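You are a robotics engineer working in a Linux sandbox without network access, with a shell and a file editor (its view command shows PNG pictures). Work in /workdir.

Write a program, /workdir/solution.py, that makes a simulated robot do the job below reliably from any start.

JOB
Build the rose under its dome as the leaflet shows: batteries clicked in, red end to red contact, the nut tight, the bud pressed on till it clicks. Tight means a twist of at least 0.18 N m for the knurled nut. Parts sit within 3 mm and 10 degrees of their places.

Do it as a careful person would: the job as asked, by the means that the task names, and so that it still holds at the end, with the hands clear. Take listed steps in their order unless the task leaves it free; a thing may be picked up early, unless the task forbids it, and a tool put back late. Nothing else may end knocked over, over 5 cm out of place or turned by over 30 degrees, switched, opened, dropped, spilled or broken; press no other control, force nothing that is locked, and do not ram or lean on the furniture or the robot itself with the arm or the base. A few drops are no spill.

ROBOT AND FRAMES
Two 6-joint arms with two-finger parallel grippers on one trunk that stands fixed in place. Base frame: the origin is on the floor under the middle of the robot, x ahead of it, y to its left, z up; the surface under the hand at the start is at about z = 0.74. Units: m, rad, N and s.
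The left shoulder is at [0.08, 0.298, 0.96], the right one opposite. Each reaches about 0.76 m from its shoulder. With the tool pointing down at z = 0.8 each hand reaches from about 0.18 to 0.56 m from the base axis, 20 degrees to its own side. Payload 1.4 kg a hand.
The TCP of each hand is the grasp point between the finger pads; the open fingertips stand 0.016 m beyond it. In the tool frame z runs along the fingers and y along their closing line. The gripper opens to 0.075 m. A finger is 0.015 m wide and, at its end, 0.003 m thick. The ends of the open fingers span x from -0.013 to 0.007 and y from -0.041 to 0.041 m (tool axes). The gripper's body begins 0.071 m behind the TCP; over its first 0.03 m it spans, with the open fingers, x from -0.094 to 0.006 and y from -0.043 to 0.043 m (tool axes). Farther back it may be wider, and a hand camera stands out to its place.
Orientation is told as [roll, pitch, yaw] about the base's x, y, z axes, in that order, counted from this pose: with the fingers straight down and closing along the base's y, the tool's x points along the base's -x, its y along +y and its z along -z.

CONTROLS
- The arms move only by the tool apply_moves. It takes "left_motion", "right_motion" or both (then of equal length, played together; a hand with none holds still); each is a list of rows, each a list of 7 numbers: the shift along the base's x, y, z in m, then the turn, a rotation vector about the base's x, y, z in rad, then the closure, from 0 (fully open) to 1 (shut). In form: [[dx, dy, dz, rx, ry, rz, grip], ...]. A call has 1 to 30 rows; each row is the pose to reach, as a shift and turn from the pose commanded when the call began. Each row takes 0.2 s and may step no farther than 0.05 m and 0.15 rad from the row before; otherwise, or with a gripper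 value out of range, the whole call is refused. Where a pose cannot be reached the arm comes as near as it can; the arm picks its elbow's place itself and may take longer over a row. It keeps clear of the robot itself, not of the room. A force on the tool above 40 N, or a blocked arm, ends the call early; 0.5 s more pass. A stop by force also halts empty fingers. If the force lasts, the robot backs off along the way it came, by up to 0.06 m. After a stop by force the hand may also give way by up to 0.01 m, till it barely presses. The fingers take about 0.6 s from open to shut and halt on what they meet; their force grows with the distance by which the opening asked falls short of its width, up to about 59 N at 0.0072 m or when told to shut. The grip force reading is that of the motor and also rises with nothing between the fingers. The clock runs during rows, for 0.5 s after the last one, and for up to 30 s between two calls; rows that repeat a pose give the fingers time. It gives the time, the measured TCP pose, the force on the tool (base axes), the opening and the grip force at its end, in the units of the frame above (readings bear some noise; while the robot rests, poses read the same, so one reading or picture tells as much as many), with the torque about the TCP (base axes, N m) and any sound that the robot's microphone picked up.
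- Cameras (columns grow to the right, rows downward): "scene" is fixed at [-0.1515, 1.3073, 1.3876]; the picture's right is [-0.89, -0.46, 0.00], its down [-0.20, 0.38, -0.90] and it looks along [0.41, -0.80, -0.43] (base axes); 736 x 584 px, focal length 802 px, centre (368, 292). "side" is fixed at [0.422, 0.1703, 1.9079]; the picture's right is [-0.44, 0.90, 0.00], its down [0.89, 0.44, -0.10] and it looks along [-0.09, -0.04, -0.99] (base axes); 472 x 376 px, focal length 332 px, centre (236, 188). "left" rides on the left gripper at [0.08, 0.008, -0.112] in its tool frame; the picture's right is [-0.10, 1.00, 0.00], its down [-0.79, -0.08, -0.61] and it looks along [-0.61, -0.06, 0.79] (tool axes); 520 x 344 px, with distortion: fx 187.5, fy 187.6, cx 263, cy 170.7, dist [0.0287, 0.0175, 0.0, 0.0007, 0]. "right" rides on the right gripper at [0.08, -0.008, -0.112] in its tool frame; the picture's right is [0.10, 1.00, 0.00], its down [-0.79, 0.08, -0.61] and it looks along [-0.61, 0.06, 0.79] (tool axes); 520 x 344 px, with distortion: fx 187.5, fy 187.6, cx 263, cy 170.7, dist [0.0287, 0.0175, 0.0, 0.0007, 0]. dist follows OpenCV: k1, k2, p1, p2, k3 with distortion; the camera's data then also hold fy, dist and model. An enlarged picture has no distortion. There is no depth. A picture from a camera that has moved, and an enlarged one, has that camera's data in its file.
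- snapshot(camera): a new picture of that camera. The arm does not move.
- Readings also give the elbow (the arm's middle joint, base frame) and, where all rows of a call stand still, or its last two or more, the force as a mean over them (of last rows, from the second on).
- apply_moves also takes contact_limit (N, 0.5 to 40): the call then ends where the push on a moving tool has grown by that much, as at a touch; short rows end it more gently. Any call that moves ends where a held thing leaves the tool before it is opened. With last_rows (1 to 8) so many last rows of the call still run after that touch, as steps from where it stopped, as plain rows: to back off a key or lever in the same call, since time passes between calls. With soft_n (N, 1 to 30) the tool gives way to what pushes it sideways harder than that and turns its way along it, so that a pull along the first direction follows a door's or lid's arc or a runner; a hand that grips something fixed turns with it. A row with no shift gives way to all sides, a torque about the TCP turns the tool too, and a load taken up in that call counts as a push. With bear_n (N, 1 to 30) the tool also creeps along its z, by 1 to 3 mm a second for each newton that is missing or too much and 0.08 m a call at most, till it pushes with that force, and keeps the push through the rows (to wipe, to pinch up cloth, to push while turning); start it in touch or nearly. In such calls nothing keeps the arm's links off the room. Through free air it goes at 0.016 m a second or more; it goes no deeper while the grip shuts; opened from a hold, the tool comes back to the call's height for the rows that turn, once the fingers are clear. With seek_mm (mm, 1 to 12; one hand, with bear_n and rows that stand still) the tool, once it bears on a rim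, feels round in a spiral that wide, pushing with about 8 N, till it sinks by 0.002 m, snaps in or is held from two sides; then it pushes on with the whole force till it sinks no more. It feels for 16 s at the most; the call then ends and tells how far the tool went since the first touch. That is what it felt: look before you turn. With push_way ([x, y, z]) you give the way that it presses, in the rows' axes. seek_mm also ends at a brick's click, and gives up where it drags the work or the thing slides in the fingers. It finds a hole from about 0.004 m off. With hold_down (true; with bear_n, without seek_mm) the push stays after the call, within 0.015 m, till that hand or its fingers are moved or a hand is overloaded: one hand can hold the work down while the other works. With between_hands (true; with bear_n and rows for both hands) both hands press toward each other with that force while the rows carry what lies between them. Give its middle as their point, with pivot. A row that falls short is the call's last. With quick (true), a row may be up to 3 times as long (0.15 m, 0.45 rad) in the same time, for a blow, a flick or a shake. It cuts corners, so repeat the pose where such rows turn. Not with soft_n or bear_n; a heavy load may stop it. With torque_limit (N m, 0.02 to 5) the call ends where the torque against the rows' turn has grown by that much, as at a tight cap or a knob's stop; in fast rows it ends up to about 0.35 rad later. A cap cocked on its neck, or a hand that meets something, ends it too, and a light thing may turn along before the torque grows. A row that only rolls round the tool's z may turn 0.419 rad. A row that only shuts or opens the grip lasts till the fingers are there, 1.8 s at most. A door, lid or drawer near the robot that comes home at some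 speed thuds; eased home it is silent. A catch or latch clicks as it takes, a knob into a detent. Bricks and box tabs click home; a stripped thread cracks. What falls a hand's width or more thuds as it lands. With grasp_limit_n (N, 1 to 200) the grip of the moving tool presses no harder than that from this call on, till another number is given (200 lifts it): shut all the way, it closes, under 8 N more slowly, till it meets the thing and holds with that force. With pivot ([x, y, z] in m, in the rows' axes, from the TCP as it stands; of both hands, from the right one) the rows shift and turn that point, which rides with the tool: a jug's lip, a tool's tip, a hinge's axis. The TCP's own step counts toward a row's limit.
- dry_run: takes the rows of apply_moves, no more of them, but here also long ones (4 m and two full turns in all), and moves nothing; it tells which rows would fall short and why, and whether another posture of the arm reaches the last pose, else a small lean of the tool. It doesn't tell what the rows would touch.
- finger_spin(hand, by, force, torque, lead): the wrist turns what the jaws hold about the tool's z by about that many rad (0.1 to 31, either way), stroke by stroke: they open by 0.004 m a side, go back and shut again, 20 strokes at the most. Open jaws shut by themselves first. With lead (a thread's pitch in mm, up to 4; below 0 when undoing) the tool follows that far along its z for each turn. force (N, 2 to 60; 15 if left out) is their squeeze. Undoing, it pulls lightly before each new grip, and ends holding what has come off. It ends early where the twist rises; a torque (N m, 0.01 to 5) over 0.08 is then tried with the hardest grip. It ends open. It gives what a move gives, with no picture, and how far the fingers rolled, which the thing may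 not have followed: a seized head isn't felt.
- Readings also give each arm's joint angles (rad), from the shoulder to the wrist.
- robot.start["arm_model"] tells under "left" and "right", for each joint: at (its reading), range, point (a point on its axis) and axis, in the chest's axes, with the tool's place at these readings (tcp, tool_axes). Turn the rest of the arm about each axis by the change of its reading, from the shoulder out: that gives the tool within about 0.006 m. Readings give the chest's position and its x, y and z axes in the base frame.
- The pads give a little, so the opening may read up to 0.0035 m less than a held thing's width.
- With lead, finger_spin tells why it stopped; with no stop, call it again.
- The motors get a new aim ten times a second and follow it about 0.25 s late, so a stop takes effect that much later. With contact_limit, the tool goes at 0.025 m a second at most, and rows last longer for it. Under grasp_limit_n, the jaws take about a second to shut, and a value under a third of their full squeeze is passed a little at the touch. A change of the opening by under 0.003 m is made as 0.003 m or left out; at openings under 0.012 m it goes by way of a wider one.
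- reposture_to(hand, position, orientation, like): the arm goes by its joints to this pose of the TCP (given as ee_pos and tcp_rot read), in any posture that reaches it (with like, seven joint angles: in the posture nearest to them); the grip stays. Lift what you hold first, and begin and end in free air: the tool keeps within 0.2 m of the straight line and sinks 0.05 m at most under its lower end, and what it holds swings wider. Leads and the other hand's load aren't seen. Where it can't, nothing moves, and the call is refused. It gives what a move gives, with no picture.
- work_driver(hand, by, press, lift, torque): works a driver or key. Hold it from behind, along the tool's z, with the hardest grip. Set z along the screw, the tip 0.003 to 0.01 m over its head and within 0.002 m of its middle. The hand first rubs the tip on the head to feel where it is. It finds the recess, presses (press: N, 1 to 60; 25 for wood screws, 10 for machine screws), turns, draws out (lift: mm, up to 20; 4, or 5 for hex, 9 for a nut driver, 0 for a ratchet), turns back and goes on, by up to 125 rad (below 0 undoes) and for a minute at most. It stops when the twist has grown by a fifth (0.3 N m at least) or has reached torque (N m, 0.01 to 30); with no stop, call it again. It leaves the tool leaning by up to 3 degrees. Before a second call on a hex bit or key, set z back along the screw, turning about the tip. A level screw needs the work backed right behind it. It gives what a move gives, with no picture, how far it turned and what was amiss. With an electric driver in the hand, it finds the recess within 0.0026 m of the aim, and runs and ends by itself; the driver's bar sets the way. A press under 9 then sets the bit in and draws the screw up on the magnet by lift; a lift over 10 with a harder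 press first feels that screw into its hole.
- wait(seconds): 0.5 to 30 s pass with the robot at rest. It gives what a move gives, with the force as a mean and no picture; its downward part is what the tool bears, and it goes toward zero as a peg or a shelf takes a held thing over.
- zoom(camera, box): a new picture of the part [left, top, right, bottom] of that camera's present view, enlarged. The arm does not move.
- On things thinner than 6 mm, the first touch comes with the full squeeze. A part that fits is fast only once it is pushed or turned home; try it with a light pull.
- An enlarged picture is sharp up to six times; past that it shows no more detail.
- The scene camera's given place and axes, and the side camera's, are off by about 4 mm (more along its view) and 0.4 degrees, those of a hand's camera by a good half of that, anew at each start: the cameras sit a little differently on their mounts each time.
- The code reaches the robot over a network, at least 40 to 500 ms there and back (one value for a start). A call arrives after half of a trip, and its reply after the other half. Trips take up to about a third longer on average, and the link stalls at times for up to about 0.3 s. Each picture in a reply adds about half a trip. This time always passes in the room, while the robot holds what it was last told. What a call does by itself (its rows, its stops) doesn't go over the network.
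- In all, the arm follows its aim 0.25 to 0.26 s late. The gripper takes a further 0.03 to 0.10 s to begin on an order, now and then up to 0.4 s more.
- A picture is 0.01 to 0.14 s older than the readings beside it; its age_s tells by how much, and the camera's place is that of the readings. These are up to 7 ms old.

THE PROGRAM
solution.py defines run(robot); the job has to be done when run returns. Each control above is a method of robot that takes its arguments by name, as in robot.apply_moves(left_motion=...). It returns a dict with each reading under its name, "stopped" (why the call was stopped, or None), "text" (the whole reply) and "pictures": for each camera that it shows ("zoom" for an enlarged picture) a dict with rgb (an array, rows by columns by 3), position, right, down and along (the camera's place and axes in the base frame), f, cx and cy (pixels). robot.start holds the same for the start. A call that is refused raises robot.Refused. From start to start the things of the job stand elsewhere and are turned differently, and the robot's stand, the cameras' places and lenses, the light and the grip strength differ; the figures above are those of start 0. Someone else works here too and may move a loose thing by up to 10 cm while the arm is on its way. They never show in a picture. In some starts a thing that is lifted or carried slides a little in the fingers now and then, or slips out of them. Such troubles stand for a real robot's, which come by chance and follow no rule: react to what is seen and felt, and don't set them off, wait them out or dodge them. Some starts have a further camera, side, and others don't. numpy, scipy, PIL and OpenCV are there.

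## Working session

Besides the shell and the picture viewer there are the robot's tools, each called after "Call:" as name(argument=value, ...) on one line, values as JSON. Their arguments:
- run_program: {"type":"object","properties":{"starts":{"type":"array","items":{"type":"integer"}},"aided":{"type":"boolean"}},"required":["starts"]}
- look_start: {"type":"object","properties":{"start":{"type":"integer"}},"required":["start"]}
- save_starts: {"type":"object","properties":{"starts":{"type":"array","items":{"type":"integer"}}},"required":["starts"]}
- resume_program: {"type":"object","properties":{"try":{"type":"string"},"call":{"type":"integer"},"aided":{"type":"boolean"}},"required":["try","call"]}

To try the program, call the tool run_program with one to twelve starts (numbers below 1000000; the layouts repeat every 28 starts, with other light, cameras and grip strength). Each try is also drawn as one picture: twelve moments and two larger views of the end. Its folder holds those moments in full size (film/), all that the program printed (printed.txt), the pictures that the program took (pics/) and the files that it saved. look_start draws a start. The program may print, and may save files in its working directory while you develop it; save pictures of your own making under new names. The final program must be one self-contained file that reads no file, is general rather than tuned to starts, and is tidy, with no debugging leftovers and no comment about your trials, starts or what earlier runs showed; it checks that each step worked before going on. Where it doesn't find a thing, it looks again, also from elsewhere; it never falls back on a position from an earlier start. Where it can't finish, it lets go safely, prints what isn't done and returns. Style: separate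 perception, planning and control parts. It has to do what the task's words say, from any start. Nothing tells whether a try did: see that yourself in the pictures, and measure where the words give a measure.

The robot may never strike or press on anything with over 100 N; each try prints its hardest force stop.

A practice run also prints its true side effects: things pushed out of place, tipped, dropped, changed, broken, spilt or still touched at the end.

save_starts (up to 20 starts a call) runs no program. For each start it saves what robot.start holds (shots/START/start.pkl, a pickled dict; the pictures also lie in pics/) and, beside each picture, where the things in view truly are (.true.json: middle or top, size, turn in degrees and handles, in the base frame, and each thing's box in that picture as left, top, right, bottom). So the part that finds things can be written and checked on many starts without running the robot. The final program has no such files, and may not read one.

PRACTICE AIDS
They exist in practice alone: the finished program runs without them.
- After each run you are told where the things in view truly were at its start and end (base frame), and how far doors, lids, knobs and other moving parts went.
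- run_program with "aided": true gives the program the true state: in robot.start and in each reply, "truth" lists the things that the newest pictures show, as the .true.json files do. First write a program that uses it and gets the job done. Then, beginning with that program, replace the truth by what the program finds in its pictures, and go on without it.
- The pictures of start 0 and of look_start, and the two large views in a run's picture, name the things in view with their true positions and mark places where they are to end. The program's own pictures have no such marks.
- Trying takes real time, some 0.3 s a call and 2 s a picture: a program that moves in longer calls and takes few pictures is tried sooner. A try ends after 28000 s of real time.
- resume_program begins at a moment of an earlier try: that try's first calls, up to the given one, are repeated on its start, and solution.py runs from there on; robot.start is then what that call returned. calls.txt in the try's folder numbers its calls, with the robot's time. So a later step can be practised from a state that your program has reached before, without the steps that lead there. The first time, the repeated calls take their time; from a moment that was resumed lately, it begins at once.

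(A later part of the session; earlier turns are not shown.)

```bash
cd /workdir; wc -l src/*.py dev/*.py; ls runs | tail -12; cat solution.py
```

```text
    84 src/armmodel.py
   204 src/bench.py
   220 src/calibration.py
    74 src/cameras.py
   152 src/collision.py
    54 src/colours.py
   228 src/control.py
   213 src/fitter.py
   179 src/fitting.py
   106 src/geometry.py
   117 src/grasps.py
   228 src/job.py
   100 src/kinematics.py
    56 src/leaflet.py
   104 src/meshes.py
   344 src/planner.py
    51 src/robotshape.py
   116 src/scout.py
   126 src/screwing.py
   164 src/shapes.py
   152 src/sight.py
   228 src/skills.py
   245 src/spotting.py
    69 src/survey.py
   126 src/views.py
    81 dev/basic.py
    31 dev/calib_log.py
     8 dev/colors.py
    60 dev/d_survey.py
    51 dev/devjob.py
    16 dev/draw.py
     9 dev/ed.py
    47 dev/fake.py
    43 dev/fitflex.py
    53 dev/harness.py
    17 dev/lags.py
    16 dev/layouts.py
    15 dev/look.py
     4 dev/looks.py
    23 dev/m_arm.py
    21 dev/m_base.py
    28 dev/m_boards.py
    11 dev/m_bud.py
    14 dev/m_calyx.py
    18 dev/m_dome.py
    15 dev/m_grip.py
    30 dev/m_grip2.py
    25 dev/m_grip3.py
    22 dev/m_label.py
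    10 dev/m_lay.py
    25 dev/m_leaf.py
    14 dev/m_leaflet.py
    33 dev/m_ortho.py
    34 dev/m_petal.py
    23 dev/m_petal2.py
    29 dev/m_rest.py
    50 dev/m_ring.py
    12 dev/m_stand.py
    74 dev/mfit.py
    63 dev/pba.py
    23 dev/s_battery.py
    47 dev/s_first.py
    14 dev/s_rest.py
    87 dev/sfm.py
     8 dev/show.py
     5 dev/t.py
    27 dev/t_cal.py
    38 dev/t_det.py
    25 dev/t_fric.py
    24 dev/t_kin.py
    13 dev/t_off.py
    34 dev/t_plan.py
    16 dev/t_stick.py
    14 dev/t_stiff.py
    16 dev/t_trim.py
    15 dev/t_x.py
  5171 total
027_start13
027_start16
027_start17
027_start18
028_start19
028_start20
028_start21
028_start22
029_start23
029_start24
029_start25
029_start26
import sys; sys.path.insert(0,'/workdir/dev')
from devjob import *
def run(robot):
    J=begin(robot)
    J.done|={s.name for s in STEPS if s.kind not in (STEM,BUD,DOME)}
    STEPS[15].releases=np.array([.0031])
    J.run()
```

```bash
cd /workdir; cat src/job.py
```

```text
import collections
import numpy as np
from geometry import *
from kinematics import *
from shapes import *
from calibration import *
from control import *
from cameras import *
from leaflet import *
from planner import *
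from survey import *
from sight import *
from skills import *
from fitter import *
from screwing import *
from scout import *

# ----------------------------------------------------------------------------
# THE JOB: the leaflet's steps in turn, each checked and tried again if need be.
# ----------------------------------------------------------------------------
TRIES = 3


class Job:
    def __init__(self, robot):
        calibration = Calibration()
        self.rig, self.models = Rig(robot, calibration.arms), calibration.arms
        cameras = Cameras(self.rig, calibration)
        self.bench = first_look(self.rig, cameras)
        self.sight = Sight(self.rig, cameras, self.bench)
        self.hands = Hands(self.rig, self.sight, self.bench)
        self.scout = Scout(self.hands)
        self.fitted, self.done, self.strays = {}, set(), []

    def planner(self, thing, step):
        return Planner(self.models, self.bench, thing, step)

    def on_base(self, thing):
        return np.linalg.norm((thing.middle - self.bench.of(BASE)[0].middle)[:2]) < 0.07

    def take_stock(self, kind):
        """Finds again whatever has been moved or lost, and what is needed for a step with this kind of part."""
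        self.strays += [thing for thing in self.scout.moved_things() if thing not in self.strays]
        while self.strays:
            thing = self.strays.pop()
            if thing in self.bench.things and thing.holder is None:
                self.scout.search(thing.kind, thing.middle)
        for needed in (BASE, kind):
            if self.bench.lacks(needed) and not self.scout.search(needed):
                raise Trouble(f"the {needed.name} is not to be found")

    def pick_up(self, step):
        """Picks up the handiest part for a step; one that lies amiss on the base comes first."""
        for _ in range(4):
            things = [thing for thing in self.bench.of(step.kind) if thing.holder is None]
            planners = [self.planner(thing, step) for thing in list(filter(self.on_base, things)) or things]
            plans = [(move, planner) for planner in planners if (move := planner.pick(planner.thing.pose))]
            if not plans:
                raise Trouble(f"no hand can pick up the {step.kind.name}")
            move, planner = min(plans, key=lambda plan: plan[0].cost)
            thing, spin = planner.thing, inverse(planner.thing.pose) @ move.part
            note("PLAN", step.name, move.hand, "%.1f" % move.cost, np.arccos(-move.tool[2, 2]) / DEG + 1)  # dev
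            look = self.hands.approach(thing, move)
            move = planner.confirm(move, thing.pose @ spin)
            if move:
                return self.hands.pick(thing, move, look, max(LIFT, step.entry * self.on_base(thing)))
        raise Trouble(f"there is no room for the fingers at the {step.kind.name}")

    def fetch(self, step):
        """Gets a part into a hand that can seat it; gives the part and that hand's move."""
        for _ in range(6):
            if not any(map(self.hands.load, HANDS)):
                self.pick_up(step)
            thing = next(filter(None, map(self.hands.load, HANDS)))
            planner, hand, held = self.planner(thing, step), thing.holder.hand, self.hands.held(thing)
            if move := planner.seat(hand, held):
                note("seat", "%.1f" % move.cost, np.arccos(-move.tool[2, 2]) / DEG + 1, move.release)  # dev
                return thing, move
            if move := planner.handover(hand, held):
                self.hands.hand_over(thing, move)
            elif move := planner.stage(hand, held) or planner.put_away(hand, held, thing.pose):
                note("stage", move.part[:3, 3])  # dev
                self.hands.set_down(thing, move)
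        raise Trouble(f"no hand can seat the {step.name}")

    def inspect(self, step, views):
        """Looks for a part in and above its seat; gives the look, and whether it has the part in the seat."""
        thing = self.fitted[step.name]
        seat = inverse(thing.holder.place) @ thing.place
        higher = [shifted(seat, height * UP) for height in np.arange(6 * MM, step.mouth + 6 * MM, 6 * MM)]
        doubts = {**neighbour_doubts(self.bench, thing.holder, thing.middle), thing: loose(thing.kind, 2.5 * MM, 4 * DEG)}
        look = self.sight.locate(views, thing, doubts, higher)
        found = look.links[thing].pose
        miss = apply(found, thing.kind.mesh.middle) - apply(seat, thing.kind.mesh.middle)
        note("raw", miss)  # dev
        miss[2] -= np.clip(miss[2], 0, 0 if thing.clicked else step.leeway)
        near = np.linalg.norm(miss[:2]) < step.tolerance and abs(miss[2]) < 3.5 * MM
        lean = turn_angles(found, seat) if thing.kind.symmetry in (1, 4) else np.arccos(min(1, found[:3, 2] @ seat[:3, 2]))
        note("CHECK", look, thing, thing.holder, miss, "%.0f" % (lean / DEG))  # dev
        return look, look.agreement(thing) > LIKELY and near and lean < 10 * DEG

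    def unfit(self, name, transform):
        """Counts a part as loose again."""
        thing = self.fitted.pop(name)
        thing.put_on(None, transform)
        thing.clicked = False
        self.done.discard(name)
        return thing

    def audit(self, views):
        """Strikes off the parts that these views show to be gone from their seats."""
        for name, thing in reversed(list(self.fitted.items())):
            look = self.sight.examine(views, built_doubts(thing))
            share, count = look.fit.agreement(look.links[thing])
            note("audit", name, "%.2f" % share, count)  # dev
            if share < 0.25 and count > 150 and not any(other.holder is thing for other in self.fitted.values()):
                self.strays.append(self.unfit(name, thing.pose))

    def check(self, step, hand):
        """Makes sure that a part that was let go is in its seat; one that is seen nowhere else is taken to be."""
        thing = self.fitted[step.name]
        marks, points = marks_on(thing), box(thing.middle, thing.kind.mesh.radius + 0.01)
        look, seated = self.inspect(step, self.sight.pictures(hand, marks, points, 2))
        if not seated:
            views = self.scout.views_round(marks, box(thing.middle, thing.kind.mesh.radius + 0.03), 2)
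            look, seated = self.inspect(step, views)
        if seated:
            look.adopt()
        elif look.agreement(thing) > LIKELY:
            self.unfit(step.name, thing.holder.pose @ look.links[thing].pose)
        else:
            self.audit(views)
            if step.name in self.fitted and self.scout.lies_elsewhere(thing):
                self.bench.things.remove(self.unfit(step.name, thing.pose))
        if step.name not in self.fitted:
            raise Trouble("it is not in its seat")

    def recover(self, step):
        """Gets the hands clear after trouble, and finds out whether they still hold anything."""
        for hand in HANDS:
            thing = self.hands.load(hand)
            if thing:
                self.hands.rise(hand, 0.04)
            self.rig.regain(hand)
            if thing and not self.hands.check_hold(thing):
                self.put_away(step)
                raise Missing(thing)

    def put_away(self, step):
        for thing in filter(None, map(self.hands.load, HANDS)):
            move = self.planner(thing, step).put_away(thing.holder.hand, self.hands.held(thing), thing.pose)
            if move:
                self.hands.set_down(thing, move)

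    def click_in(self, step):
        thing = self.fitted[step.name]
        move = self.planner(thing, step).poke()
        if not move:
            raise Trouble("no hand can press it home")
        note("poke", move.hand, "%.1f" % move.cost, np.arccos(-move.tool[2, 2]) / DEG + 1)  # dev
        press_home(self.hands, thing, move)
        self.check(step, move.hand)
        if not thing.clicked:
            raise Trouble("it does not click")

    def carry_out(self, step):
        hand = HANDS[0]
        if step.name not in self.fitted:
            thing, move = self.fetch(step)
            hand = move.hand
            (Covering if step.kind is DOME else Insertion)(self.hands, thing, step, self.bench.of(step.target)[0], move).run()
            self.fitted[step.name] = thing
        self.check(step, hand)
        if step.kind is NUT:
            Screwing(self.hands, self.fitted[step.name], self.bench.of(BASE)[0]).run()
        if step.clicks and not self.fitted[step.name].clicked:
            self.click_in(step)
        self.done.add(step.name)

    def steps_left(self):
        return [step for step in STEPS if step.name not in self.done]

    def next_step(self):
        steps = self.steps_left()
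        alike = [step for step in steps if step.kind is steps[0].kind]
        begun = [step for step in alike if step.name in self.fitted]
        if begun:
            return begun[0]
        if steps[0].kind in IN_ANY_ORDER and self.bench.of(BASE):
            return hardest_first(self.models, self.bench, alike)[0]
        return steps[0]

    def stand_down(self, step):
        """Sets down what is held and takes the hands clear."""
        for action in (lambda: self.put_away(step), *[lambda hand=hand: self.hands.park(hand) for hand in HANDS]):
            try:
                action()
            except Trouble as trouble:
                print(trouble)

    def run(self):
        failures, step, troubled = collections.Counter(), None, False
        while self.steps_left() and max(failures.values(), default=0) < TRIES:
            try:
                if troubled:
                    self.recover(step)
                step = self.next_step()
                self.take_stock(step.kind)
                self.carry_out(step)
                troubled = False
                checkpoint(self, step)  # dev
            except Trouble as trouble:
                print(f"{step.name}: {trouble}")
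                note("TROUBLE", str(trouble))  # dev
                self.strays += [trouble.thing] if isinstance(trouble, Missing) else []
                failures[step.name] += 1
                troubled = True
        self.stand_down(step)
        left = [step.name for step in self.steps_left()]
        print("Not done: " + ", ".join(left) if left else "The rose stands under its dome.")


def checkpoint(job, step):  # dev
    pass  # dev


def run(robot):
    Job(robot).run()
```

```bash
cd /workdir; cat src/planner.py
```

```text
from functools import lru_cache
import numpy as np
from scipy.spatial.transform import Rotation
from geometry import *
from kinematics import *
from shapes import *
from collision import *
from grasps import *
from bench import *

# ----------------------------------------------------------------------------
# Choosing hands and grasps: straight to the seat, by way of the other hand, or by way of the table.
# ----------------------------------------------------------------------------
PARKED = np.array([-0.4, -0.55, 1.6, 1.3, np.pi / 2, 0])
LIFT = 0.035
SCANT = 0.03
HANDOVER_COST, STAGING_COST = 2.5, 4.0
OTHER = {"left": "right", "right": "left"}
MEETINGS = np.array([pose(place, matrix) for place in [(0.36, 0, 0.88), (0.42, 0.1, 0.88), (0.42, -0.1, 0.88), (0.4, 0, 0.97)]
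                     for matrix in Rotation.random(1200, 0).as_matrix()])


def strain(model, tools, slack=0.06):
    """How awkward each tool pose is for the arm; endless if it leaves the joints less than this slack."""
    joints = model.solve(tools)
    room = np.minimum(joints - JOINT_LOW, JOINT_HIGH - joints)
    room[..., 2] = np.minimum(room[..., 2], joints[..., 2] - FOREARM_BEND - 0.2)
    cost = 5 * (np.clip(0.4 - room, 0, None) ** 2).sum(-1) + 0.7 * (1 + tools[..., 2, 2])
    return np.where(model.slack(joints) > slack, cost, np.inf)


def cheapest(entries):
    """The best result among (lower bound, function) entries; each function gives something with a cost, or None."""
    best = None
    for bound, settle in sorted(entries, key=lambda entry: entry[0]):
        if bound >= (best.cost - 0.03 if best else np.inf):
            break
        result = settle()
        if result and (best is None or result.cost < best.cost):
            best = result
    return best


def lowest(bounds, settle, most):
    """As cheapest, for an array of bounds and a function of their index."""
    order = np.argsort(bounds, axis=None)[:most]
    return cheapest((bounds.flat[flat], lambda flat=flat: settle(*np.unravel_index(flat, bounds.shape))) for flat in order)


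class Move:
    """A hand's pose at a part, with the opening on the way in or out, and the height at which it lets go."""

    def __init__(self, hand, grasp, part, opening, cost, release=0.0):
        self.hand, self.grasp, self.part, self.opening, self.cost, self.release = hand, grasp, part, opening, cost, release

    @property
    def tool(self):
        return self.part @ self.grasp.pose

    def dearer(self, extra):
        return Move(self.hand, self.grasp, self.part, self.opening, self.cost + extra, self.release)


class Choices:
    """The costs of these grasps on a part at any of these poses; bounds are by reach alone.

    The more slack is asked of the joints, the more room is asked round the hand.
    """

    def __init__(self, model, obstacles, parts, grasps, slack):
        self.model, self.obstacles, self.parts, self.grasps, self.slack = model, obstacles, parts, grasps, slack
        self.margin = 1.2 * MM if slack > SCANT else 0.0
        self.known = {}

    def reach(self, *ways):
        return np.max([strain(self.model, tools, self.slack) for tools in ways], 0)

    def tightness(self, tools, width):
        """The cost of the least clearance at these poses."""
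        balls = arm_balls(self.model, self.model.solve(np.array(tools)), width)
        room = table_room(balls).min() + 0.5 * MM
        for posture in balls:
            if not room > self.margin:
                return np.inf
            room = min(room, self.obstacles.room(posture, 4 * MM))
        return 0.2 * (4 - room / MM) if room > self.margin else np.inf

    def best(self, index):
        if index not in self.known:
            self.known[index] = cheapest(
                (bounds.min(), lambda rank=rank, bounds=bounds: lowest(bounds, lambda turn: self.settle(index, turn, rank), 6))
                for rank, bounds in enumerate(self.bounds[index].reshape(len(self.parts), -1).T))
        return self.known[index]

    @property
    def least(self):
        return self.bounds.reshape(len(self.grasps), -1).min(1)


def tips_over_table(tools, widths):
    """Whether the fingers and the palm stay over the table, for tool poses by grasp."""
    corners = np.vstack([finger_rings(0)[[0, 2, -1]].reshape(-1, 3) * MM, [(0.093, 0.013, -0.1), (0.007, 0.02, -0.062)]])
    heights = (tools[..., 2, [0, 2]] @ corners[:, [0, 2]].T - abs(tools[..., 2, 1:2]) * (corners[:, 1] + widths[:, None, None] / 2))
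    return heights.min(-1) + tools[..., 2, 3] > TABLE_HEIGHT + 0.9 * MM


class Picks(Choices):
    def __init__(self, model, obstacles, parts, grasps, slack):
        super().__init__(model, obstacles, parts, grasps, slack)
        tools = parts @ np.array([grasp.pose for grasp in grasps])[:, None]
        self.bounds = self.reach(tools, backed(tools, STANDOFF), shifted(tools, LIFT * UP / 2))
        self.bounds += np.array([grasp.cost + 1.5 * grasp.passes for grasp in grasps])[:, None]
        self.bounds[~tips_over_table(tools, np.array([grasp.openings[-1] for grasp in grasps]))] = np.inf

    def settle(self, index, turn, _):
        grasp, moves = self.grasps[index], []
        tool = self.parts[turn] @ grasp.pose
        shut = self.tightness([tool, shifted(tool, LIFT * UP / 2)], grasp.width + 2 * MM)
        for rank, opening in enumerate(grasp.openings if shut < np.inf else ()):
            if grasp.fits(opening):
                cost = max(shut, self.tightness([backed(tool, back) for back in (0, 0.015, STANDOFF)], opening)) + 0.25 * rank
                moves.append(Move(self.model.hand, grasp, self.parts[turn], opening, self.bounds[index, turn] + cost))
                if cost <= shut + 0.25 * (rank + 1):
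                    break
        return min((move for move in moves if move.cost < np.inf), key=lambda move: move.cost, default=None)


class Places(Choices):
    """The part comes straight down from the entry height and is let go at one of the release heights."""

    def __init__(self, model, obstacles, parts, grasps, slack, entry, releases):
        super().__init__(model, obstacles, parts, grasps, slack)
        self.entry, self.releases = entry, releases
        tools = parts @ np.array([grasp.settled for grasp in grasps])[:, None]
        top = self.reach(shifted(tools, entry * UP)) / 2
        lowered = [shifted(tools, release * UP) for release in releases]
        self.bounds = np.stack([np.maximum(top, self.reach(low, backed(low, 0.03))) + 0.3 * rank
                                for rank, low in enumerate(lowered)], -1)
        self.bounds[~tips_over_table(tools, np.array([grasp.width for grasp in grasps])) & (releases[-1] < 5 * MM)] = np.inf

    def settle(self, index, turn, rank):
        grasp, release = self.grasps[index], self.releases[rank]
        tool = shifted(self.parts[turn] @ grasp.settled, release * UP)
        way, opening = [backed(tool, back) for back in (0, 0.012, 0.03)], grasp.width + 7 * MM
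        cost = self.tightness(way, opening)
        if cost > 0.1:
            opening = grasp.width + 3 * MM
            cost = self.tightness(way, opening) + 0.1
        if cost < np.inf:
            cost = max(cost, self.tightness([shifted(tool, share * (self.entry - release) * UP) for share in (0.1, 0.4, 1)],
                                            grasp.width))
        cost += self.bounds[index, turn, rank]
        return Move(self.model.hand, grasp, self.parts[turn], opening, cost, release) if cost < np.inf else None


@lru_cache(64)
def hand_surface(width):
    return Obstacles([hand_balls(width)[:, :3]])


class Planner:
    """Plans for one part and one step, on the bench as it is now."""

    def __init__(self, models, bench, thing, step):
        self.models, self.bench, self.thing, self.kind, self.step = models, bench, thing, thing.kind, step
        self.shapes = [other.shape for other in bench.things if other is not thing]
        self.obstacles = {hand: Obstacles.of(self.shapes, arm_balls(models[OTHER[hand]], PARKED, 0.04, fine=False)[:, :3])
                          for hand in HANDS}
        self.grasps = grasps_of(self.kind)
        self.seats = bench.of(BASE)[0].pose @ step.seat @ self.kind.turns
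        self.places = {hand: self.seating(hand, self.grasps, 0.1) for hand in HANDS}
        self.handovers = {}

    def seating(self, hand, grasps, slack):
        places = Places(self.models[hand], self.obstacles[hand], self.seats, grasps, slack, self.step.entry, self.step.releases)
        places.bounds[[not grasp.places for grasp in grasps]] = np.inf
        return places

    def seat(self, hand, held):
        """How this hand puts the part that it holds in its seat, or None."""
        return self.seating(hand, [held], SCANT).best(0)

    def meeting(self, giver, held, taken):
        """The part's pose at which the two hands can both hold it."""
        taker = OTHER[giver]
        giving, taking = MEETINGS @ held.settled, MEETINGS @ taken.pose
        bounds = strain(self.models[giver], giving) + strain(self.models[taker], taking)
        bounds += (strain(self.models[giver], backed(giving, 0.03)) + strain(self.models[taker], backed(taking, STANDOFF))) / 9

        def settle(index):
            balls = [arm_balls(self.models[hand], self.models[hand].solve(tool), 0.02, fine=False)
                     for hand, tool in ((giver, giving[index]), (taker, backed(taking[index], STANDOFF)))]
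            room = min(self.obstacles[giver].room(balls[0]), self.obstacles[taker].room(balls[1]), *map(table_room, balls),
                       Obstacles([balls[0][:, :3]]).room(balls[1]))
            return Move(taker, taken, MEETINGS[index], taken.openings[0], bounds[index] / 2) if room > 0.02 else None

        return lowest(bounds, settle, 25)

    def handover(self, giver, held):
        """How the other hand takes the part over so that it can seat it, or None."""
        places = self.places[OTHER[giver]]

        def settle(index):
            taken = self.grasps[index]
            between_hands = inverse(held.settled) @ taken.pose
            coming = moved(np.array([backed(between_hands, back) for back in (0, 0.02)]), hand_balls(round(taken.openings[0], 3)))
            room = hand_surface(round(held.width + 4 * MM, 3)).room(coming, 0.02).min()
            place = room > 6 * MM and taken.fits(taken.openings[0]) and places.best(index)
            meeting = place and self.meeting(giver, held, taken)
            return meeting and meeting.dearer(place.cost + taken.cost + 30 * (0.02 - room))

        key = (giver, held.settled.tobytes())
        if key not in self.handovers:
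            bounds = places.least + [grasp.cost if grasp.passes or held.passes else np.inf for grasp in self.grasps]
            self.handovers[key] = lowest(bounds + 0.4, settle, 40)
        return self.handovers[key]

    def onward(self, hand):
        """For each grasp, a lower bound of what it costs to seat the part straight away, and by the other hand."""
        passing = self.places[OTHER[hand]].least[[grasp.passes for grasp in self.grasps]].min(initial=np.inf)
        return self.places[hand].least, np.array([np.inf if grasp.passes else HANDOVER_COST + 1 + passing
                                                  for grasp in self.grasps])

    def pick(self, part, staging=True):
        """The best way to pick the part up from this pose, with all that follows counted in, or None."""
        entries = []
        for hand in HANDS:
            picks = Picks(self.models[hand], self.obstacles[hand], part @ self.kind.turns, self.grasps, 0.05)
            direct, passed = self.onward(hand)
            ways = [(direct, lambda index, hand=hand: self.places[hand].best(index), 0),
                    (passed, lambda index, hand=hand: self.handover(hand, self.grasps[index]), HANDOVER_COST)]
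            if staging:
                ways.append((self.put_down_bounds(hand) + STAGING_COST + 2 * HANDOVER_COST * (self.kind is PETAL),
                             None, STAGING_COST))
            for bounds, sequel, extra in ways:
                def settle(index, picks=picks, sequel=sequel, extra=extra, bounds=bounds):
                    move = picks.best(index)
                    if move and not sequel:
                        return move.dearer(bounds[index])
                    after = move and sequel(index)
                    return after and move.dearer(after.cost + extra)

                totals = picks.least + bounds
                entries += [(totals[index], lambda index=index, settle=settle: settle(index))
                            for index in np.argsort(totals)[:120] if totals[index] < np.inf]
        return cheapest(entries)

    def confirm(self, move, part):
        """The same grasp on the part at this pose, if it can still be had, or None."""
        picks = Picks(self.models[move.hand], self.obstacles[move.hand], part[None], [move.grasp], SCANT)
        picks.bounds[:] = picks.reach(part[None] @ move.grasp.pose)
        return picks.best(0)

    def poke(self):
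        """How a hand presses the part home with its fingertips, or None."""
        spots, grasps = pose(self.thing.top) @ COVER.turns, pokes(self.kind)
        ways = [Places(self.models[hand], self.obstacles[hand], spots, grasps, 0.06, LIFT, np.array([-2 * MM])) for hand in HANDS]
        return cheapest((way.least[index], lambda way=way, index=index: way.best(index)) for way in ways for index in range(len(grasps)))

    def rest_poses(self, spots):
        return np.array([pose(spot) @ at(yaw=yaw) @ rest @ pose(-self.kind.mesh.middle * (1, 1, 0))
                         for spot in spots for rest in self.kind.rests
                         for yaw in (range(0, 360, 20) if abs(rest[2, 2]) < 0.99 else range(0, 90, 30))]).reshape(-1, 4, 4)

    def put_down_bounds(self, hand):
        """For each grasp, how well the hand could set the part down at rest before itself."""
        parts = self.rest_poses([(0.42, 0.05 * self.models[hand].chain.side, TABLE_HEIGHT)])
        parts = (parts[:, None] @ self.kind.turns[::max(1, len(self.kind.turns) // 12)]).reshape(-1, 4, 4)
        least = Places(self.models[hand], None, parts, self.grasps, 0.05, LIFT, np.array([2 * MM])).least
        return np.minimum(least, 3)

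    def free_spots(self, count=10):
        """Bare places on the table, as wide apart and as roomy as may be."""
        spots = np.stack(np.meshgrid(np.arange(0.24, 0.6, 0.015), np.arange(-0.35, 0.35, 0.015), [TABLE_HEIGHT]), -1).reshape(-1, 3)
        ground = np.vstack([surface(*shape)[::3] for shape in self.shapes]) * (1, 1, 0)
        room = cKDTree(ground).query(spots * (1, 1, 0))[0]
        room = np.minimum(room, [cv2.pointPolygonTest(self.bench.corners, spot[:2], True) - 0.01 for spot in spots])
        worth = np.minimum(room - self.kind.footprint, 0.04)
        worth = np.where(worth > 5 * MM, worth + 0.06 - 0.1 * np.linalg.norm(spots[:, :2] - (0.4, 0), axis=1), 0)
        chosen = []
        while len(chosen) < count and worth.max() > 0:
            chosen.append(spots[worth.argmax()])
            worth[np.linalg.norm(spots - chosen[-1], axis=1) < 0.06] = 0
        return chosen

    def downs(self, hand, held, parts):
        """The ways to set the held part down in these poses."""
        laid = (parts[:, None] @ self.kind.turns).reshape(-1, 4, 4)
        return Places(self.models[hand], self.obstacles[hand], laid, [held], SCANT, LIFT, np.array([2 * MM]))

    def put_away(self, hand, held, part):
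        """How this hand gets rid of the part on a bare spot: at rest if it can, else as it is held; or None."""
        spots = self.free_spots()
        hanging = pose(matrix=part[:3, :3]) @ pose(-self.kind.mesh.middle)
        hanging[2, 3] -= apply(hanging, self.kind.mesh.points)[:, 2].min()
        as_held = np.array([pose(spot + rise * MM * UP) @ at(yaw=yaw) @ hanging
                            for rise in (0, 6, 15) for spot in spots for yaw in range(0, 360, 30)])
        for parts in (self.rest_poses(spots), *np.split(as_held, 3)) if spots else ():
            downs = self.downs(hand, held, parts)
            move = lowest(downs.bounds[0, :, 0], lambda index: downs.settle(0, index, 0), 40)
            if move:
                return move
        return None

    def stage(self, hand, held):
        """How this hand sets the part down so that it can be seated from there, or None."""
        parts, turns = self.rest_poses(self.free_spots()), self.kind.turns
        if not len(parts):
            return None
        downs = self.downs(hand, held, parts)
        laid = downs.parts
        down_bounds = downs.bounds.reshape(len(parts), len(turns))
        onward = np.full(len(parts), np.inf)
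        for taker in HANDS:
            costs = np.minimum(*self.onward(taker)) + [grasp.cost for grasp in self.grasps]
            chosen = [index for index in np.argsort(costs)[:4000 // len(turns) ** 2 + 12] if costs[index] < np.inf]
            if chosen:
                picks = Picks(self.models[taker], None, laid, [self.grasps[index] for index in chosen], 0.15)
                costs = costs[chosen] - [self.grasps[index].cost for index in chosen]
                onward = np.minimum(onward, (picks.bounds + costs[:, None]).min(0).reshape(len(parts), -1).min(1))

        def settle(index):
            down = lowest(down_bounds[index], lambda turn: downs.settle(0, index * len(turns) + turn, 0), 5)
            after = down and self.pick(parts[index], staging=False)
            return after and down.dearer(after.cost)

        return lowest(down_bounds.min(1) + onward + 0.5, settle, 12)


def hardest_first(models, bench, steps):
    """Steps whose order is free, in the order that leaves the hands most room."""
    base, order = bench.of(BASE)[0], []

    def cost(step, before):
        trial = Bench()
        trial.things = [thing for thing in bench.things if thing.kind is not step.kind or thing.holder]
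        trial.things += [Thing(other.kind, base.pose @ other.seat) for other in before if other is not step]
        places = Planner(models, trial, Thing(step.kind, np.eye(4)), step).places.values()
        return min((move.cost for way in places if (move := lowest(way.least, way.best, 60))), default=np.inf)

    while len(steps) > 1:
        order.insert(0, min(steps, key=lambda step: cost(step, steps)))
        steps = [step for step in steps if step is not order[0]]
    return steps + order
```

```bash
cd /workdir; cat src/grasps.py src/leaflet.py src/skills.py
```

```text
from functools import lru_cache
import itertools
import numpy as np
from geometry import *
from shapes import *
from robotshape import *
from collision import *

# ----------------------------------------------------------------------------
# Ways to hold each kind of part.
# ----------------------------------------------------------------------------
STANDOFF = 0.045


def backed(tools, distance):
    """Tool poses drawn back along their fingers."""
    return tools @ pose(-distance * UP)


class Grasp:
    """A tool pose in the part's frame; settled is where it is once the part has swivelled into line with the pads."""

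    def __init__(self, kind, transform, width, cost=0.0, settled=None, gaps=(7, 4.5, 2.8), places=True, passes=False):
        self.kind, self.pose, self.width, self.cost = kind, transform, width, cost
        self.settled = transform if settled is None else settled
        self.places, self.passes = places, passes
        self.openings = [min(width + 2 * gap * MM, FULL_OPENING) for gap in gaps]

    @lru_cache(4096)
    def fits(self, opening):
        """Whether the fingers get round the part at this opening, and shut on it where they should."""
        part = own_surface(self.kind)
        coming = moved(np.array([backed(self.pose, back) for back in (0, 0.01, 0.025)]), hand_balls(round(opening, 3)))
        shut = moved(self.settled, hand_balls(round(self.width + 3 * MM, 3)))
        return part.room(coming, 2 * MM).min() > 1.5 * MM and part.room(shut, 2 * MM) > 0.6 * MM


@lru_cache
def own_surface(kind):
    return Obstacles([surface(kind.mesh, np.eye(4))])


def pinch(centre, closing, approach, depth):
    """The tool pose with the fingertips this many millimetres beyond a point."""
    return pose(np.asarray(centre) * MM, frame(approach, closing)) @ at(0.45 * depth - 0.9, 0, depth - FINGERTIP / MM)


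def across_axis(kind, width, spots, tilts, yaws=(0,), **options):
    """Pinches across the part's axis; spots are (height, depth) in order of merit, tilt 0 comes from the top."""
    return [Grasp(kind, at(yaw=yaw) @ at(z=height, pitch=tilt) @ pinch((0, 0, 0), Y_AXIS, -UP, depth), width * MM,
                  0.15 * rank, **options)
            for (rank, (height, depth)), tilt, yaw in itertools.product(enumerate(spots), tilts, yaws)]


def tab_pinches():
    """A petal is light and swivels into line when its tab is pinched askew."""
    grasps = []
    for straight in across_axis(PETAL, 4, [(-6, 4), (-6, 2.2)], range(-180, 180, 15), (0, 180)):
        for twist, roll in itertools.product(range(-30, 31, 15), (-18, 0, 18)):
            askew = at(z=13) @ at(yaw=twist, roll=roll) @ at(z=-13)
            grasps.append(Grasp(PETAL, straight.pose @ askew, 4 * MM, straight.cost + (twist / 35) ** 2 + (roll / 25) ** 2,
                                straight.pose, (8, 5.5, 3.5), places=False))
    return grasps


def edge_pinches():
    """Across a petal's whole width."""
    edge = petal_wall(0.7, 1.0)
    straight = [Grasp(PETAL, at(edge[0], 0, edge[2]) @ at(yaw=yaw, pitch=tilt) @ pinch((0, 0, 0), Y_AXIS, -UP, depth),
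                      44 * MM, 1.2 + 0.2 * (depth < 4), places=False)
                for yaw in (0, 180) for tilt in range(-180, 180, 15) for depth in (5, 2.5)]
    return straight


def wall_pinches():
    grasps = []
    for across, slant, side in itertools.product((0, -0.3, 0.3, -0.6, 0.6), range(-80, 81, 20), (1, -1)):
        centre, higher, beside = petal_wall(np.array([0.75, 0.76, 0.75]), np.array([0, 0, 0.01]) + across)
        normal = unit(np.cross(beside - centre, higher - centre))
        approach = rotation(normal * slant * DEG) @ (np.cross(normal, np.cross(normal, UP)))
        grasps.append(Grasp(PETAL, pinch(centre, side * normal, approach, 4), 3.5 * MM,
                            0.3 * abs(across) + 0.3 * (slant / 80) ** 2, gaps=(6, 4), passes=True))
    return grasps


def blade_pinches():
    slope = at(35, 0, 20, pitch=-10)
    return [Grasp(LEAF, slope @ at(yaw=yaw) @ pinch((0, 0, 0), side * UP, -X_AXIS, 5), 4 * MM, 1.0, passes=True)
            for yaw in range(-100, 101, 20) for side in (1, -1)]


def pokes(kind):
    """The fingertips' lower edges set on a part's top, which is the origin; they stand astride the bud's point."""
    width, depth, most = (11, 3, 40) if kind is BUD else (0, 0, 70)
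    return [Grasp(kind, at(z=-depth, pitch=tilt) @ pinch((0, 0, 0), Y_AXIS, -UP, 0) @ at(np.clip(tilt / 8, -4, 4)), width * MM)
            for tilt in range(-most, most + 1, 10)]


@lru_cache
def grasps_of(kind):
    every, upper = range(-180, 180, 15), range(-120, 121, 12)
    sideways = [tilt * side for tilt in range(30, 151, 12) for side in (1, -1)]
    return {
        BATTERY: lambda: across_axis(kind, 14, [(0, 4.5), (0, 3.2), (0, 2)], sideways),
        COVER: lambda: across_axis(kind, 32, [(10.5, 5), (12, 5), (14, 5)], range(-60, 61, 10)),
        NUT: lambda: across_axis(kind, 31, [(6.5, 5), (8, 5), (9.5, 5), (10, 4)], every),
        STEM: lambda: across_axis(kind, 6, [(70, 9), (90, 8), (70, 3)], upper),
        LEAF: lambda: blade_pinches() + across_axis(kind, 14, [(7, 4.5), (10, 4.5), (12.5, 4)], every,
                                                    [yaw + side for yaw in range(-45, 46, 15) for side in (0, 180)]),
        CALYX: lambda: across_axis(kind, 39, [(14, 6), (17, 5)], every, range(0, 90, 15)),
        PETAL: lambda: tab_pinches() + edge_pinches() + wall_pinches(),
        LARGE_RING: lambda: across_axis(kind, 53, [(33, 5.5), (34.5, 4)], upper, gaps=(7, 4.5)),
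        SMALL_RING: lambda: across_axis(kind, 36, [(29.5, 4)], upper, gaps=(7, 4.5)),
        BUD: lambda: (across_axis(kind, 17, [(25.5, 4), (26.5, 4)], upper, passes=True)
                      + across_axis(kind, 15.5, [(10, 4), (8, 4), (7, 2.5)], sideways, places=False)),
        DOME: lambda: across_axis(kind, 23.6, [(175, 9)], range(-90, 91, 10), gaps=(10, 7)),
    }[kind]()
import numpy as np
from geometry import *
from shapes import *

# ----------------------------------------------------------------------------
# The steps of the leaflet.
# ----------------------------------------------------------------------------


class Step:
    """A part's seat in the base's frame and the kind of part that takes it. Lengths are given in millimetres.

    Heights count from the seat: at the mouth the part first meets what takes it, below inside it is surely in,
    and at each of the releases it may be let go. It finds its way in from as far aside as the play,
    and may at first stay as much higher as the leeway.
    It comes straight down from the entry; at the sighting height, what takes it can be seen past it.
    A part that clicks is pushed home in the grip if it can be, and else let go and pressed.
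    """

    def __init__(self, name, kind, seat, target, mouth, inside, play, releases=(0,)):
        self.name, self.kind, self.seat, self.target = name, kind, seat, target
        self.mouth, self.inside, self.play, self.releases = mouth * MM, inside * MM, play * MM, np.array(releases) * MM
        self.entry = max(self.mouth + 20 * MM, 50 * MM - seat[2, 3])
        self.sighting = self.mouth + (19 if kind in (SMALL_RING, BUD) else 6) * MM
        self.leeway = {NUT: 5, BATTERY: 6, BUD: 2}.get(kind, 0) * MM
        self.tolerance = (2.3 if kind is DOME else 3.5) * MM
        self.clicks = kind in (BATTERY, BUD)


STEM_TOP = 142


def on_stem(name, kind, height, yaw=0):
    mouth = STEM_TOP - height
    return Step(name, kind, at(z=height, yaw=yaw), STEM, mouth, mouth - 10, 1.4, np.linspace(0, mouth - 20, 4))


STEPS = [
    Step("front battery", BATTERY, at(0, -BATTERY_SIDE, BATTERY_HEIGHT, pitch=90), BASE, 12, 8, 1.5, (0, 6)),
    Step("back battery", BATTERY, at(0, BATTERY_SIDE, BATTERY_HEIGHT, pitch=90), BASE, 12, 8, 1.5, (0, 6)),
    Step("cover", COVER, at(z=30), BASE, 24, 20, 1.4, (0, 8)),
    Step("nut", NUT, at(z=44.6), BASE, 9.4, 7.4, 1.2),
    Step("stem", STEM, at(z=30), BASE, 24, 20, 0.8),
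    on_stem("front leaf", LEAF, 54, -90),
    on_stem("left leaf", LEAF, 68, 180),
    on_stem("right leaf", LEAF, 82),
    on_stem("calyx", CALYX, 96),
    *[Step(f"{side} petal", PETAL, at(yaw=90 * quarter) @ at(PETAL_CIRCLE, 0, 115), CALYX, 12, 8, 1.0)
      for quarter, side in enumerate(("right", "back", "left", "front"))],
    Step("large ring", LARGE_RING, at(z=115), STEM, 27, 21, 2.5, (8, 13)),
    Step("small ring", SMALL_RING, at(z=125), STEM, 17, 13, 2.5, (9, 11)),
    Step("bud", BUD, at(z=137), STEM, 5, 3, 1.5, (0, 2)),
    Step("dome", DOME, at(z=30), BASE, 6, 3, 3),
]
STEPS[-1].entry = 157 * MM
IN_ANY_ORDER = (BATTERY, PETAL)
import itertools
import numpy as np
from geometry import *
from kinematics import *
from shapes import *
from control import *
from collision import *
from grasps import *
from planner import *
from sight import *
from leaflet import *

# ----------------------------------------------------------------------------
# Picking up, handing over and setting down.
# ----------------------------------------------------------------------------
GRIP_FORCES = {LARGE_RING: 20, SMALL_RING: 20, PETAL: 40}
WEIGHTS = {DOME: 1.8}
EMPTY = 0.4 * MM
LOOKOUTS = np.array(list(itertools.product((0.22, 0.36, 0.5), (-0.1, 0.08, 0.26, 0.44, 0.6), (0.98, 1.1))))


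def note(*words):  # dev
    pass  # dev


class Missing(Trouble):
    """A thing is not where it was thought to be."""

    def __init__(self, thing):
        super().__init__(f"the {thing.kind.name} is not where it was")
        self.thing = thing


class Hands:
    """What the two hands do with one part at a time."""

    def __init__(self, rig, sight, bench):
        self.rig, self.sight, self.bench, self.arms = rig, sight, bench, rig.arms
        self.grasp = None

    def load(self, hand):
        return next((thing for thing in self.bench.things if thing.holder is self.arms[hand]), None)

    def body(self, hand, joints=None, first=0):
        arm, load = self.arms[hand], self.load(hand)
        return arm_balls(arm.model, arm.joints if joints is None else joints, arm.width,
                         load and load_balls(load.kind, load.local), fine=False, first=first)

    def router(self, hand, opening=0.0):
        arm, load = self.arms[hand], self.load(hand)
        obstacles = Obstacles.of([thing.shape for thing in self.bench.things if thing is not load],
                                 self.body(OTHER[hand])[:, :3])
        return Router(arm.model, obstacles, max(arm.width, opening), load and load_balls(load.kind, load.local))

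    def travel(self, hand, joints, opening=None):
        """Moves a hand to a posture, clear of everything; tells whether there was a way."""
        arm, load = self.arms[hand], self.load(hand)
        if abs(joints - arm.joints).max() < 0.06 and opening is None:
            return True
        router = self.router(hand, opening or 0.0)
        if router.width > arm.width + 4 * MM and router.room(arm.joints) < 4 * MM:
            for higher in router.raised(arm.joints, 0.05):
                self.travel(hand, higher)
        path = router.route(arm.joints, joints)
        if path:
            self.rig.follow({hand: path}, 0.6 if load and load.kind is DOME else 1.0, opening)
        return bool(path)

    def rise(self, hand, height=None):
        """Lifts a hand straight up: so far, or else until it is higher than anything on the bench."""
        arm = self.arms[hand]
        height = height or TABLE_HEIGHT + 0.22 - arm.pose[2, 3]
        router = self.router(hand)
        router.ends = [(arm.joints, router.room(arm.joints))]
        for higher in router.raised(arm.joints, height) if height > 0.01 else ():
            if router.clear(arm.joints, higher):
                self.rig.follow({hand: [higher]}, 0.7)

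    def park(self, hand):
        if not self.travel(hand, PARKED):
            raise Trouble(f"no clear way for the {hand} arm")

    def reach(self, hand, tool, opening=None):
        """Brings a hand to a pose; the other one makes way if it is empty."""
        joints, other = self.arms[hand].model.solve(tool), OTHER[hand]
        if self.arms[hand].model.slack(joints) < -0.01:
            raise Trouble(f"the {hand} arm cannot reach there")
        crowded = not self.load(other) and Obstacles([self.body(other)[:, :3]]).room(self.body(hand, joints), 0.09) < 0.08
        if crowded or not self.travel(hand, joints, opening):
            if not self.load(other):
                self.park(other)
            if not self.travel(hand, joints, opening):
                raise Trouble(f"no clear way for the {hand} arm")

    def post(self, hand, marks, eyes, better_than=0.0):
        """Takes a hand's camera to where it adds most to the views of these marks from these places, if there is such a place."""
        arm = self.arms[hand]
        spots = LOOKOUTS * (1, arm.chain.side, 1)
        tools = np.array([pose(spot, frame(way, np.cross(UP, way))) @ turn(UP, roll)
                          for spot, way in zip(spots, marks.mean(0) - spots) for roll in (-0.9, 0, 0.9)])
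        postures = arm.model.solve(tools[strain(arm.model, tools, 0.12) < np.inf])
        router, other = self.router(hand), Obstacles([self.body(OTHER[hand])[:, :3]])
        merits = np.array([self.sight.worth_from(hand, joints, marks, eyes) - 0.12 * abs(joints - arm.joints) @ Router.WEIGHTS
                           for joints in postures])
        return any(other.room(self.body(hand, joints), 0.07) > 0.06 and router.room(joints) > Router.MARGIN - MM
                   and self.travel(hand, joints) for joints in postures[np.argsort(-merits)[:sum(merits > better_than)]])

    def watch(self, main, marks, wanted=0.45):
        """Posts the other hand's camera where it sees these marks from a second side, if no camera does."""
        best = self.sight.witnesses(main, marks)[0][1]
        if best < wanted:
            self.post(OTHER[main], marks, [self.sight.eye(main)], best)

    def held(self, thing):
        """The grasp by which a part is now held."""
        return Grasp(thing.kind, inverse(thing.local), self.grasp.width, places=self.grasp.places, passes=self.grasp.passes)

    def take(self, hand, thing, grasp):
        """Shuts the fingers on a part; tells whether they found it."""
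        arm = self.arms[hand]
        self.rig.shut(hand, GRIP_FORCES.get(thing.kind, 200))
        note("shut", arm.width, self.rig.reply[hand + "_grip_force"])  # dev
        return arm.width > EMPTY and abs(arm.width - grasp.width) < 5 * MM

    def check_hold(self, thing):
        """Finds how the part sits in the fingers; tells whether it was seen there."""
        arm, points = thing.holder, box(thing.middle, thing.kind.mesh.radius + 5 * MM)
        if arm.width < EMPTY:
            thing.put_on(None, thing.pose)
            arm.weight = 0.0
            raise Missing(thing)
        for others in (1, 3):
            views = self.sight.pictures(arm.hand, marks_on(thing), points, others)
            look = self.sight.locate(views, thing, {thing: loose(thing.kind, 2 * MM)}, swung(thing))
            note("hold", look, thing)  # dev
            if look.agreement(thing) > POSSIBLE:
                return bool(look.adopt())
            self.watch(arm.hand, marks_on(thing), 1.0)
        return False

    def close_in(self, hand, goal):
        """Brings the open fingers round a part; if they end up aside, they go back and come again."""
        arm, start, aim = self.arms[hand], self.arms[hand].pose, goal
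        for tolerance in (2.2 * MM, 2.6 * MM, 3.2 * MM):
            self.rig.glide(hand, backed(aim, 0.02), aim)
            miss = apply(goal, FINGERTIP * UP) - apply(arm.pose, FINGERTIP * UP)
            note("at grasp", -miss, "elbow %.2f" % arm.joints[2])  # dev
            if np.linalg.norm(miss) < tolerance:
                return
            self.rig.glide(hand, backed(aim, 0.02))
            if np.linalg.norm(miss) > 7 * MM:
                break
            aim = shifted(aim, 0.5 * miss)
        self.rig.glide(hand, start)
        raise Trouble(f"something is in the way of the {hand} hand")

    def approach(self, thing, move):
        """Takes the hand before a part and looks at it; gives the look."""
        self.reach(move.hand, backed(move.tool, STANDOFF), move.opening)
        views = self.sight.pictures(move.hand, marks_on(thing), box(thing.middle, thing.kind.mesh.radius + 8 * MM))
        look = self.sight.locate(views, thing, {thing: loose(thing.kind, 2 * MM, 5 * DEG)})
        note("before pick", look, thing)  # dev
        if look.agreement(thing) < POSSIBLE:
            raise Missing(thing)
        return look.adopt()

    def pick(self, thing, move, look, height=LIFT):
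        hand, arm = move.hand, self.arms[move.hand]
        if abs(arm.width - move.opening) > 2 * MM:
            self.rig.open_to(hand, move.opening)
        goal = look.correction(arm) @ move.tool
        self.close_in(hand, goal)
        miss = difference(arm.pose, goal)[:3] @ goal[:3, :3] * (1, 0, 1)
        if not self.take(hand, thing, move.grasp):
            self.let_go(hand, thing, move.opening)
            raise Trouble(f"the fingers missed the {thing.kind.name}")
        self.grasp, arm.weight = move.grasp, WEIGHTS.get(thing.kind, 0.0)
        thing.put_on(arm, arm.pose @ pose(-miss) @ inverse(move.grasp.settled) @ inverse(move.part) @ thing.pose)
        self.rig.glide(hand, *self.lifts(arm, height))
        self.check_hold(thing)

    def lifts(self, arm, height):
        """The poses by which a part is lifted clear; it is drawn in if the arm is at full stretch."""
        first = arm.eased(shifted(arm.pose, (height - LIFT / 2) * UP))
        inward = unit((arm.chain.foot - first[:3, 3]) * (1, 1, 0))
        tops = np.array([shifted(first, LIFT / 2 * (UP + inward * share)) for share in (0, 0.5, 1, 2)])
        return [first, *tops[arm.model.slack(arm.model.solve(tops)) > 0.02][:1]]

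    def let_go(self, hand, thing, opening):
        """Opens the fingers and draws them back until they are clear of the part."""
        arm = self.arms[hand]
        self.rig.unload(hand)
        self.rig.open_to(hand, opening)
        part, back = Obstacles([surface(*thing.shape)]), backed(arm.pose, 0.02)
        for distance in (0.03, 0.045, 0.06, 0.08):
            if arm.model.slack(arm.model.solve(backed(arm.pose, distance))) > 0:
                back = backed(arm.pose, distance)
                if part.room(moved(back, hand_balls(0.0, False))) > 8 * MM:
                    break
        self.rig.glide(hand, back, speed=0.4)

    def hand_over(self, thing, move):
        giver, taker = thing.holder, self.arms[move.hand]
        self.reach(giver.hand, move.part @ inverse(thing.local))
        self.reach(taker.hand, backed(thing.pose @ move.grasp.pose, STANDOFF), move.opening)
        points = box(thing.middle, thing.kind.mesh.radius + 8 * MM)
        look = self.sight.locate(self.sight.pictures(taker.hand, marks_on(thing), points, 2), thing,
                                 {thing: loose(thing.kind, 1.5 * MM, 4 * DEG)})
        note("before handover", look, thing)  # dev
        if look.agreement(thing) < POSSIBLE:
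            raise Trouble(f"the {thing.kind.name} is not seen in the fingers")
        look.adopt()
        self.close_in(taker.hand, look.correction(taker) @ inverse(look.correction(giver)) @ thing.pose @ move.grasp.pose)
        if not self.take(taker.hand, thing, move.grasp):
            self.let_go(taker.hand, thing, move.opening)
            raise Trouble(f"the {taker.hand} hand missed the {thing.kind.name}")
        opening, self.grasp = self.grasp.width + 12 * MM, move.grasp
        thing.put_on(taker, taker.pose @ inverse(move.grasp.settled))
        self.let_go(giver.hand, thing, opening)
        self.check_hold(thing)

    def set_down(self, thing, move):
        arm = thing.holder
        goal = move.part @ inverse(thing.local)
        self.reach(arm.hand, shifted(goal, LIFT * UP))
        self.rig.glide(arm.hand, shifted(goal, -1.5 * MM * UP))
        thing.put_on(None, move.part)
        self.let_go(arm.hand, thing, move.opening)
```

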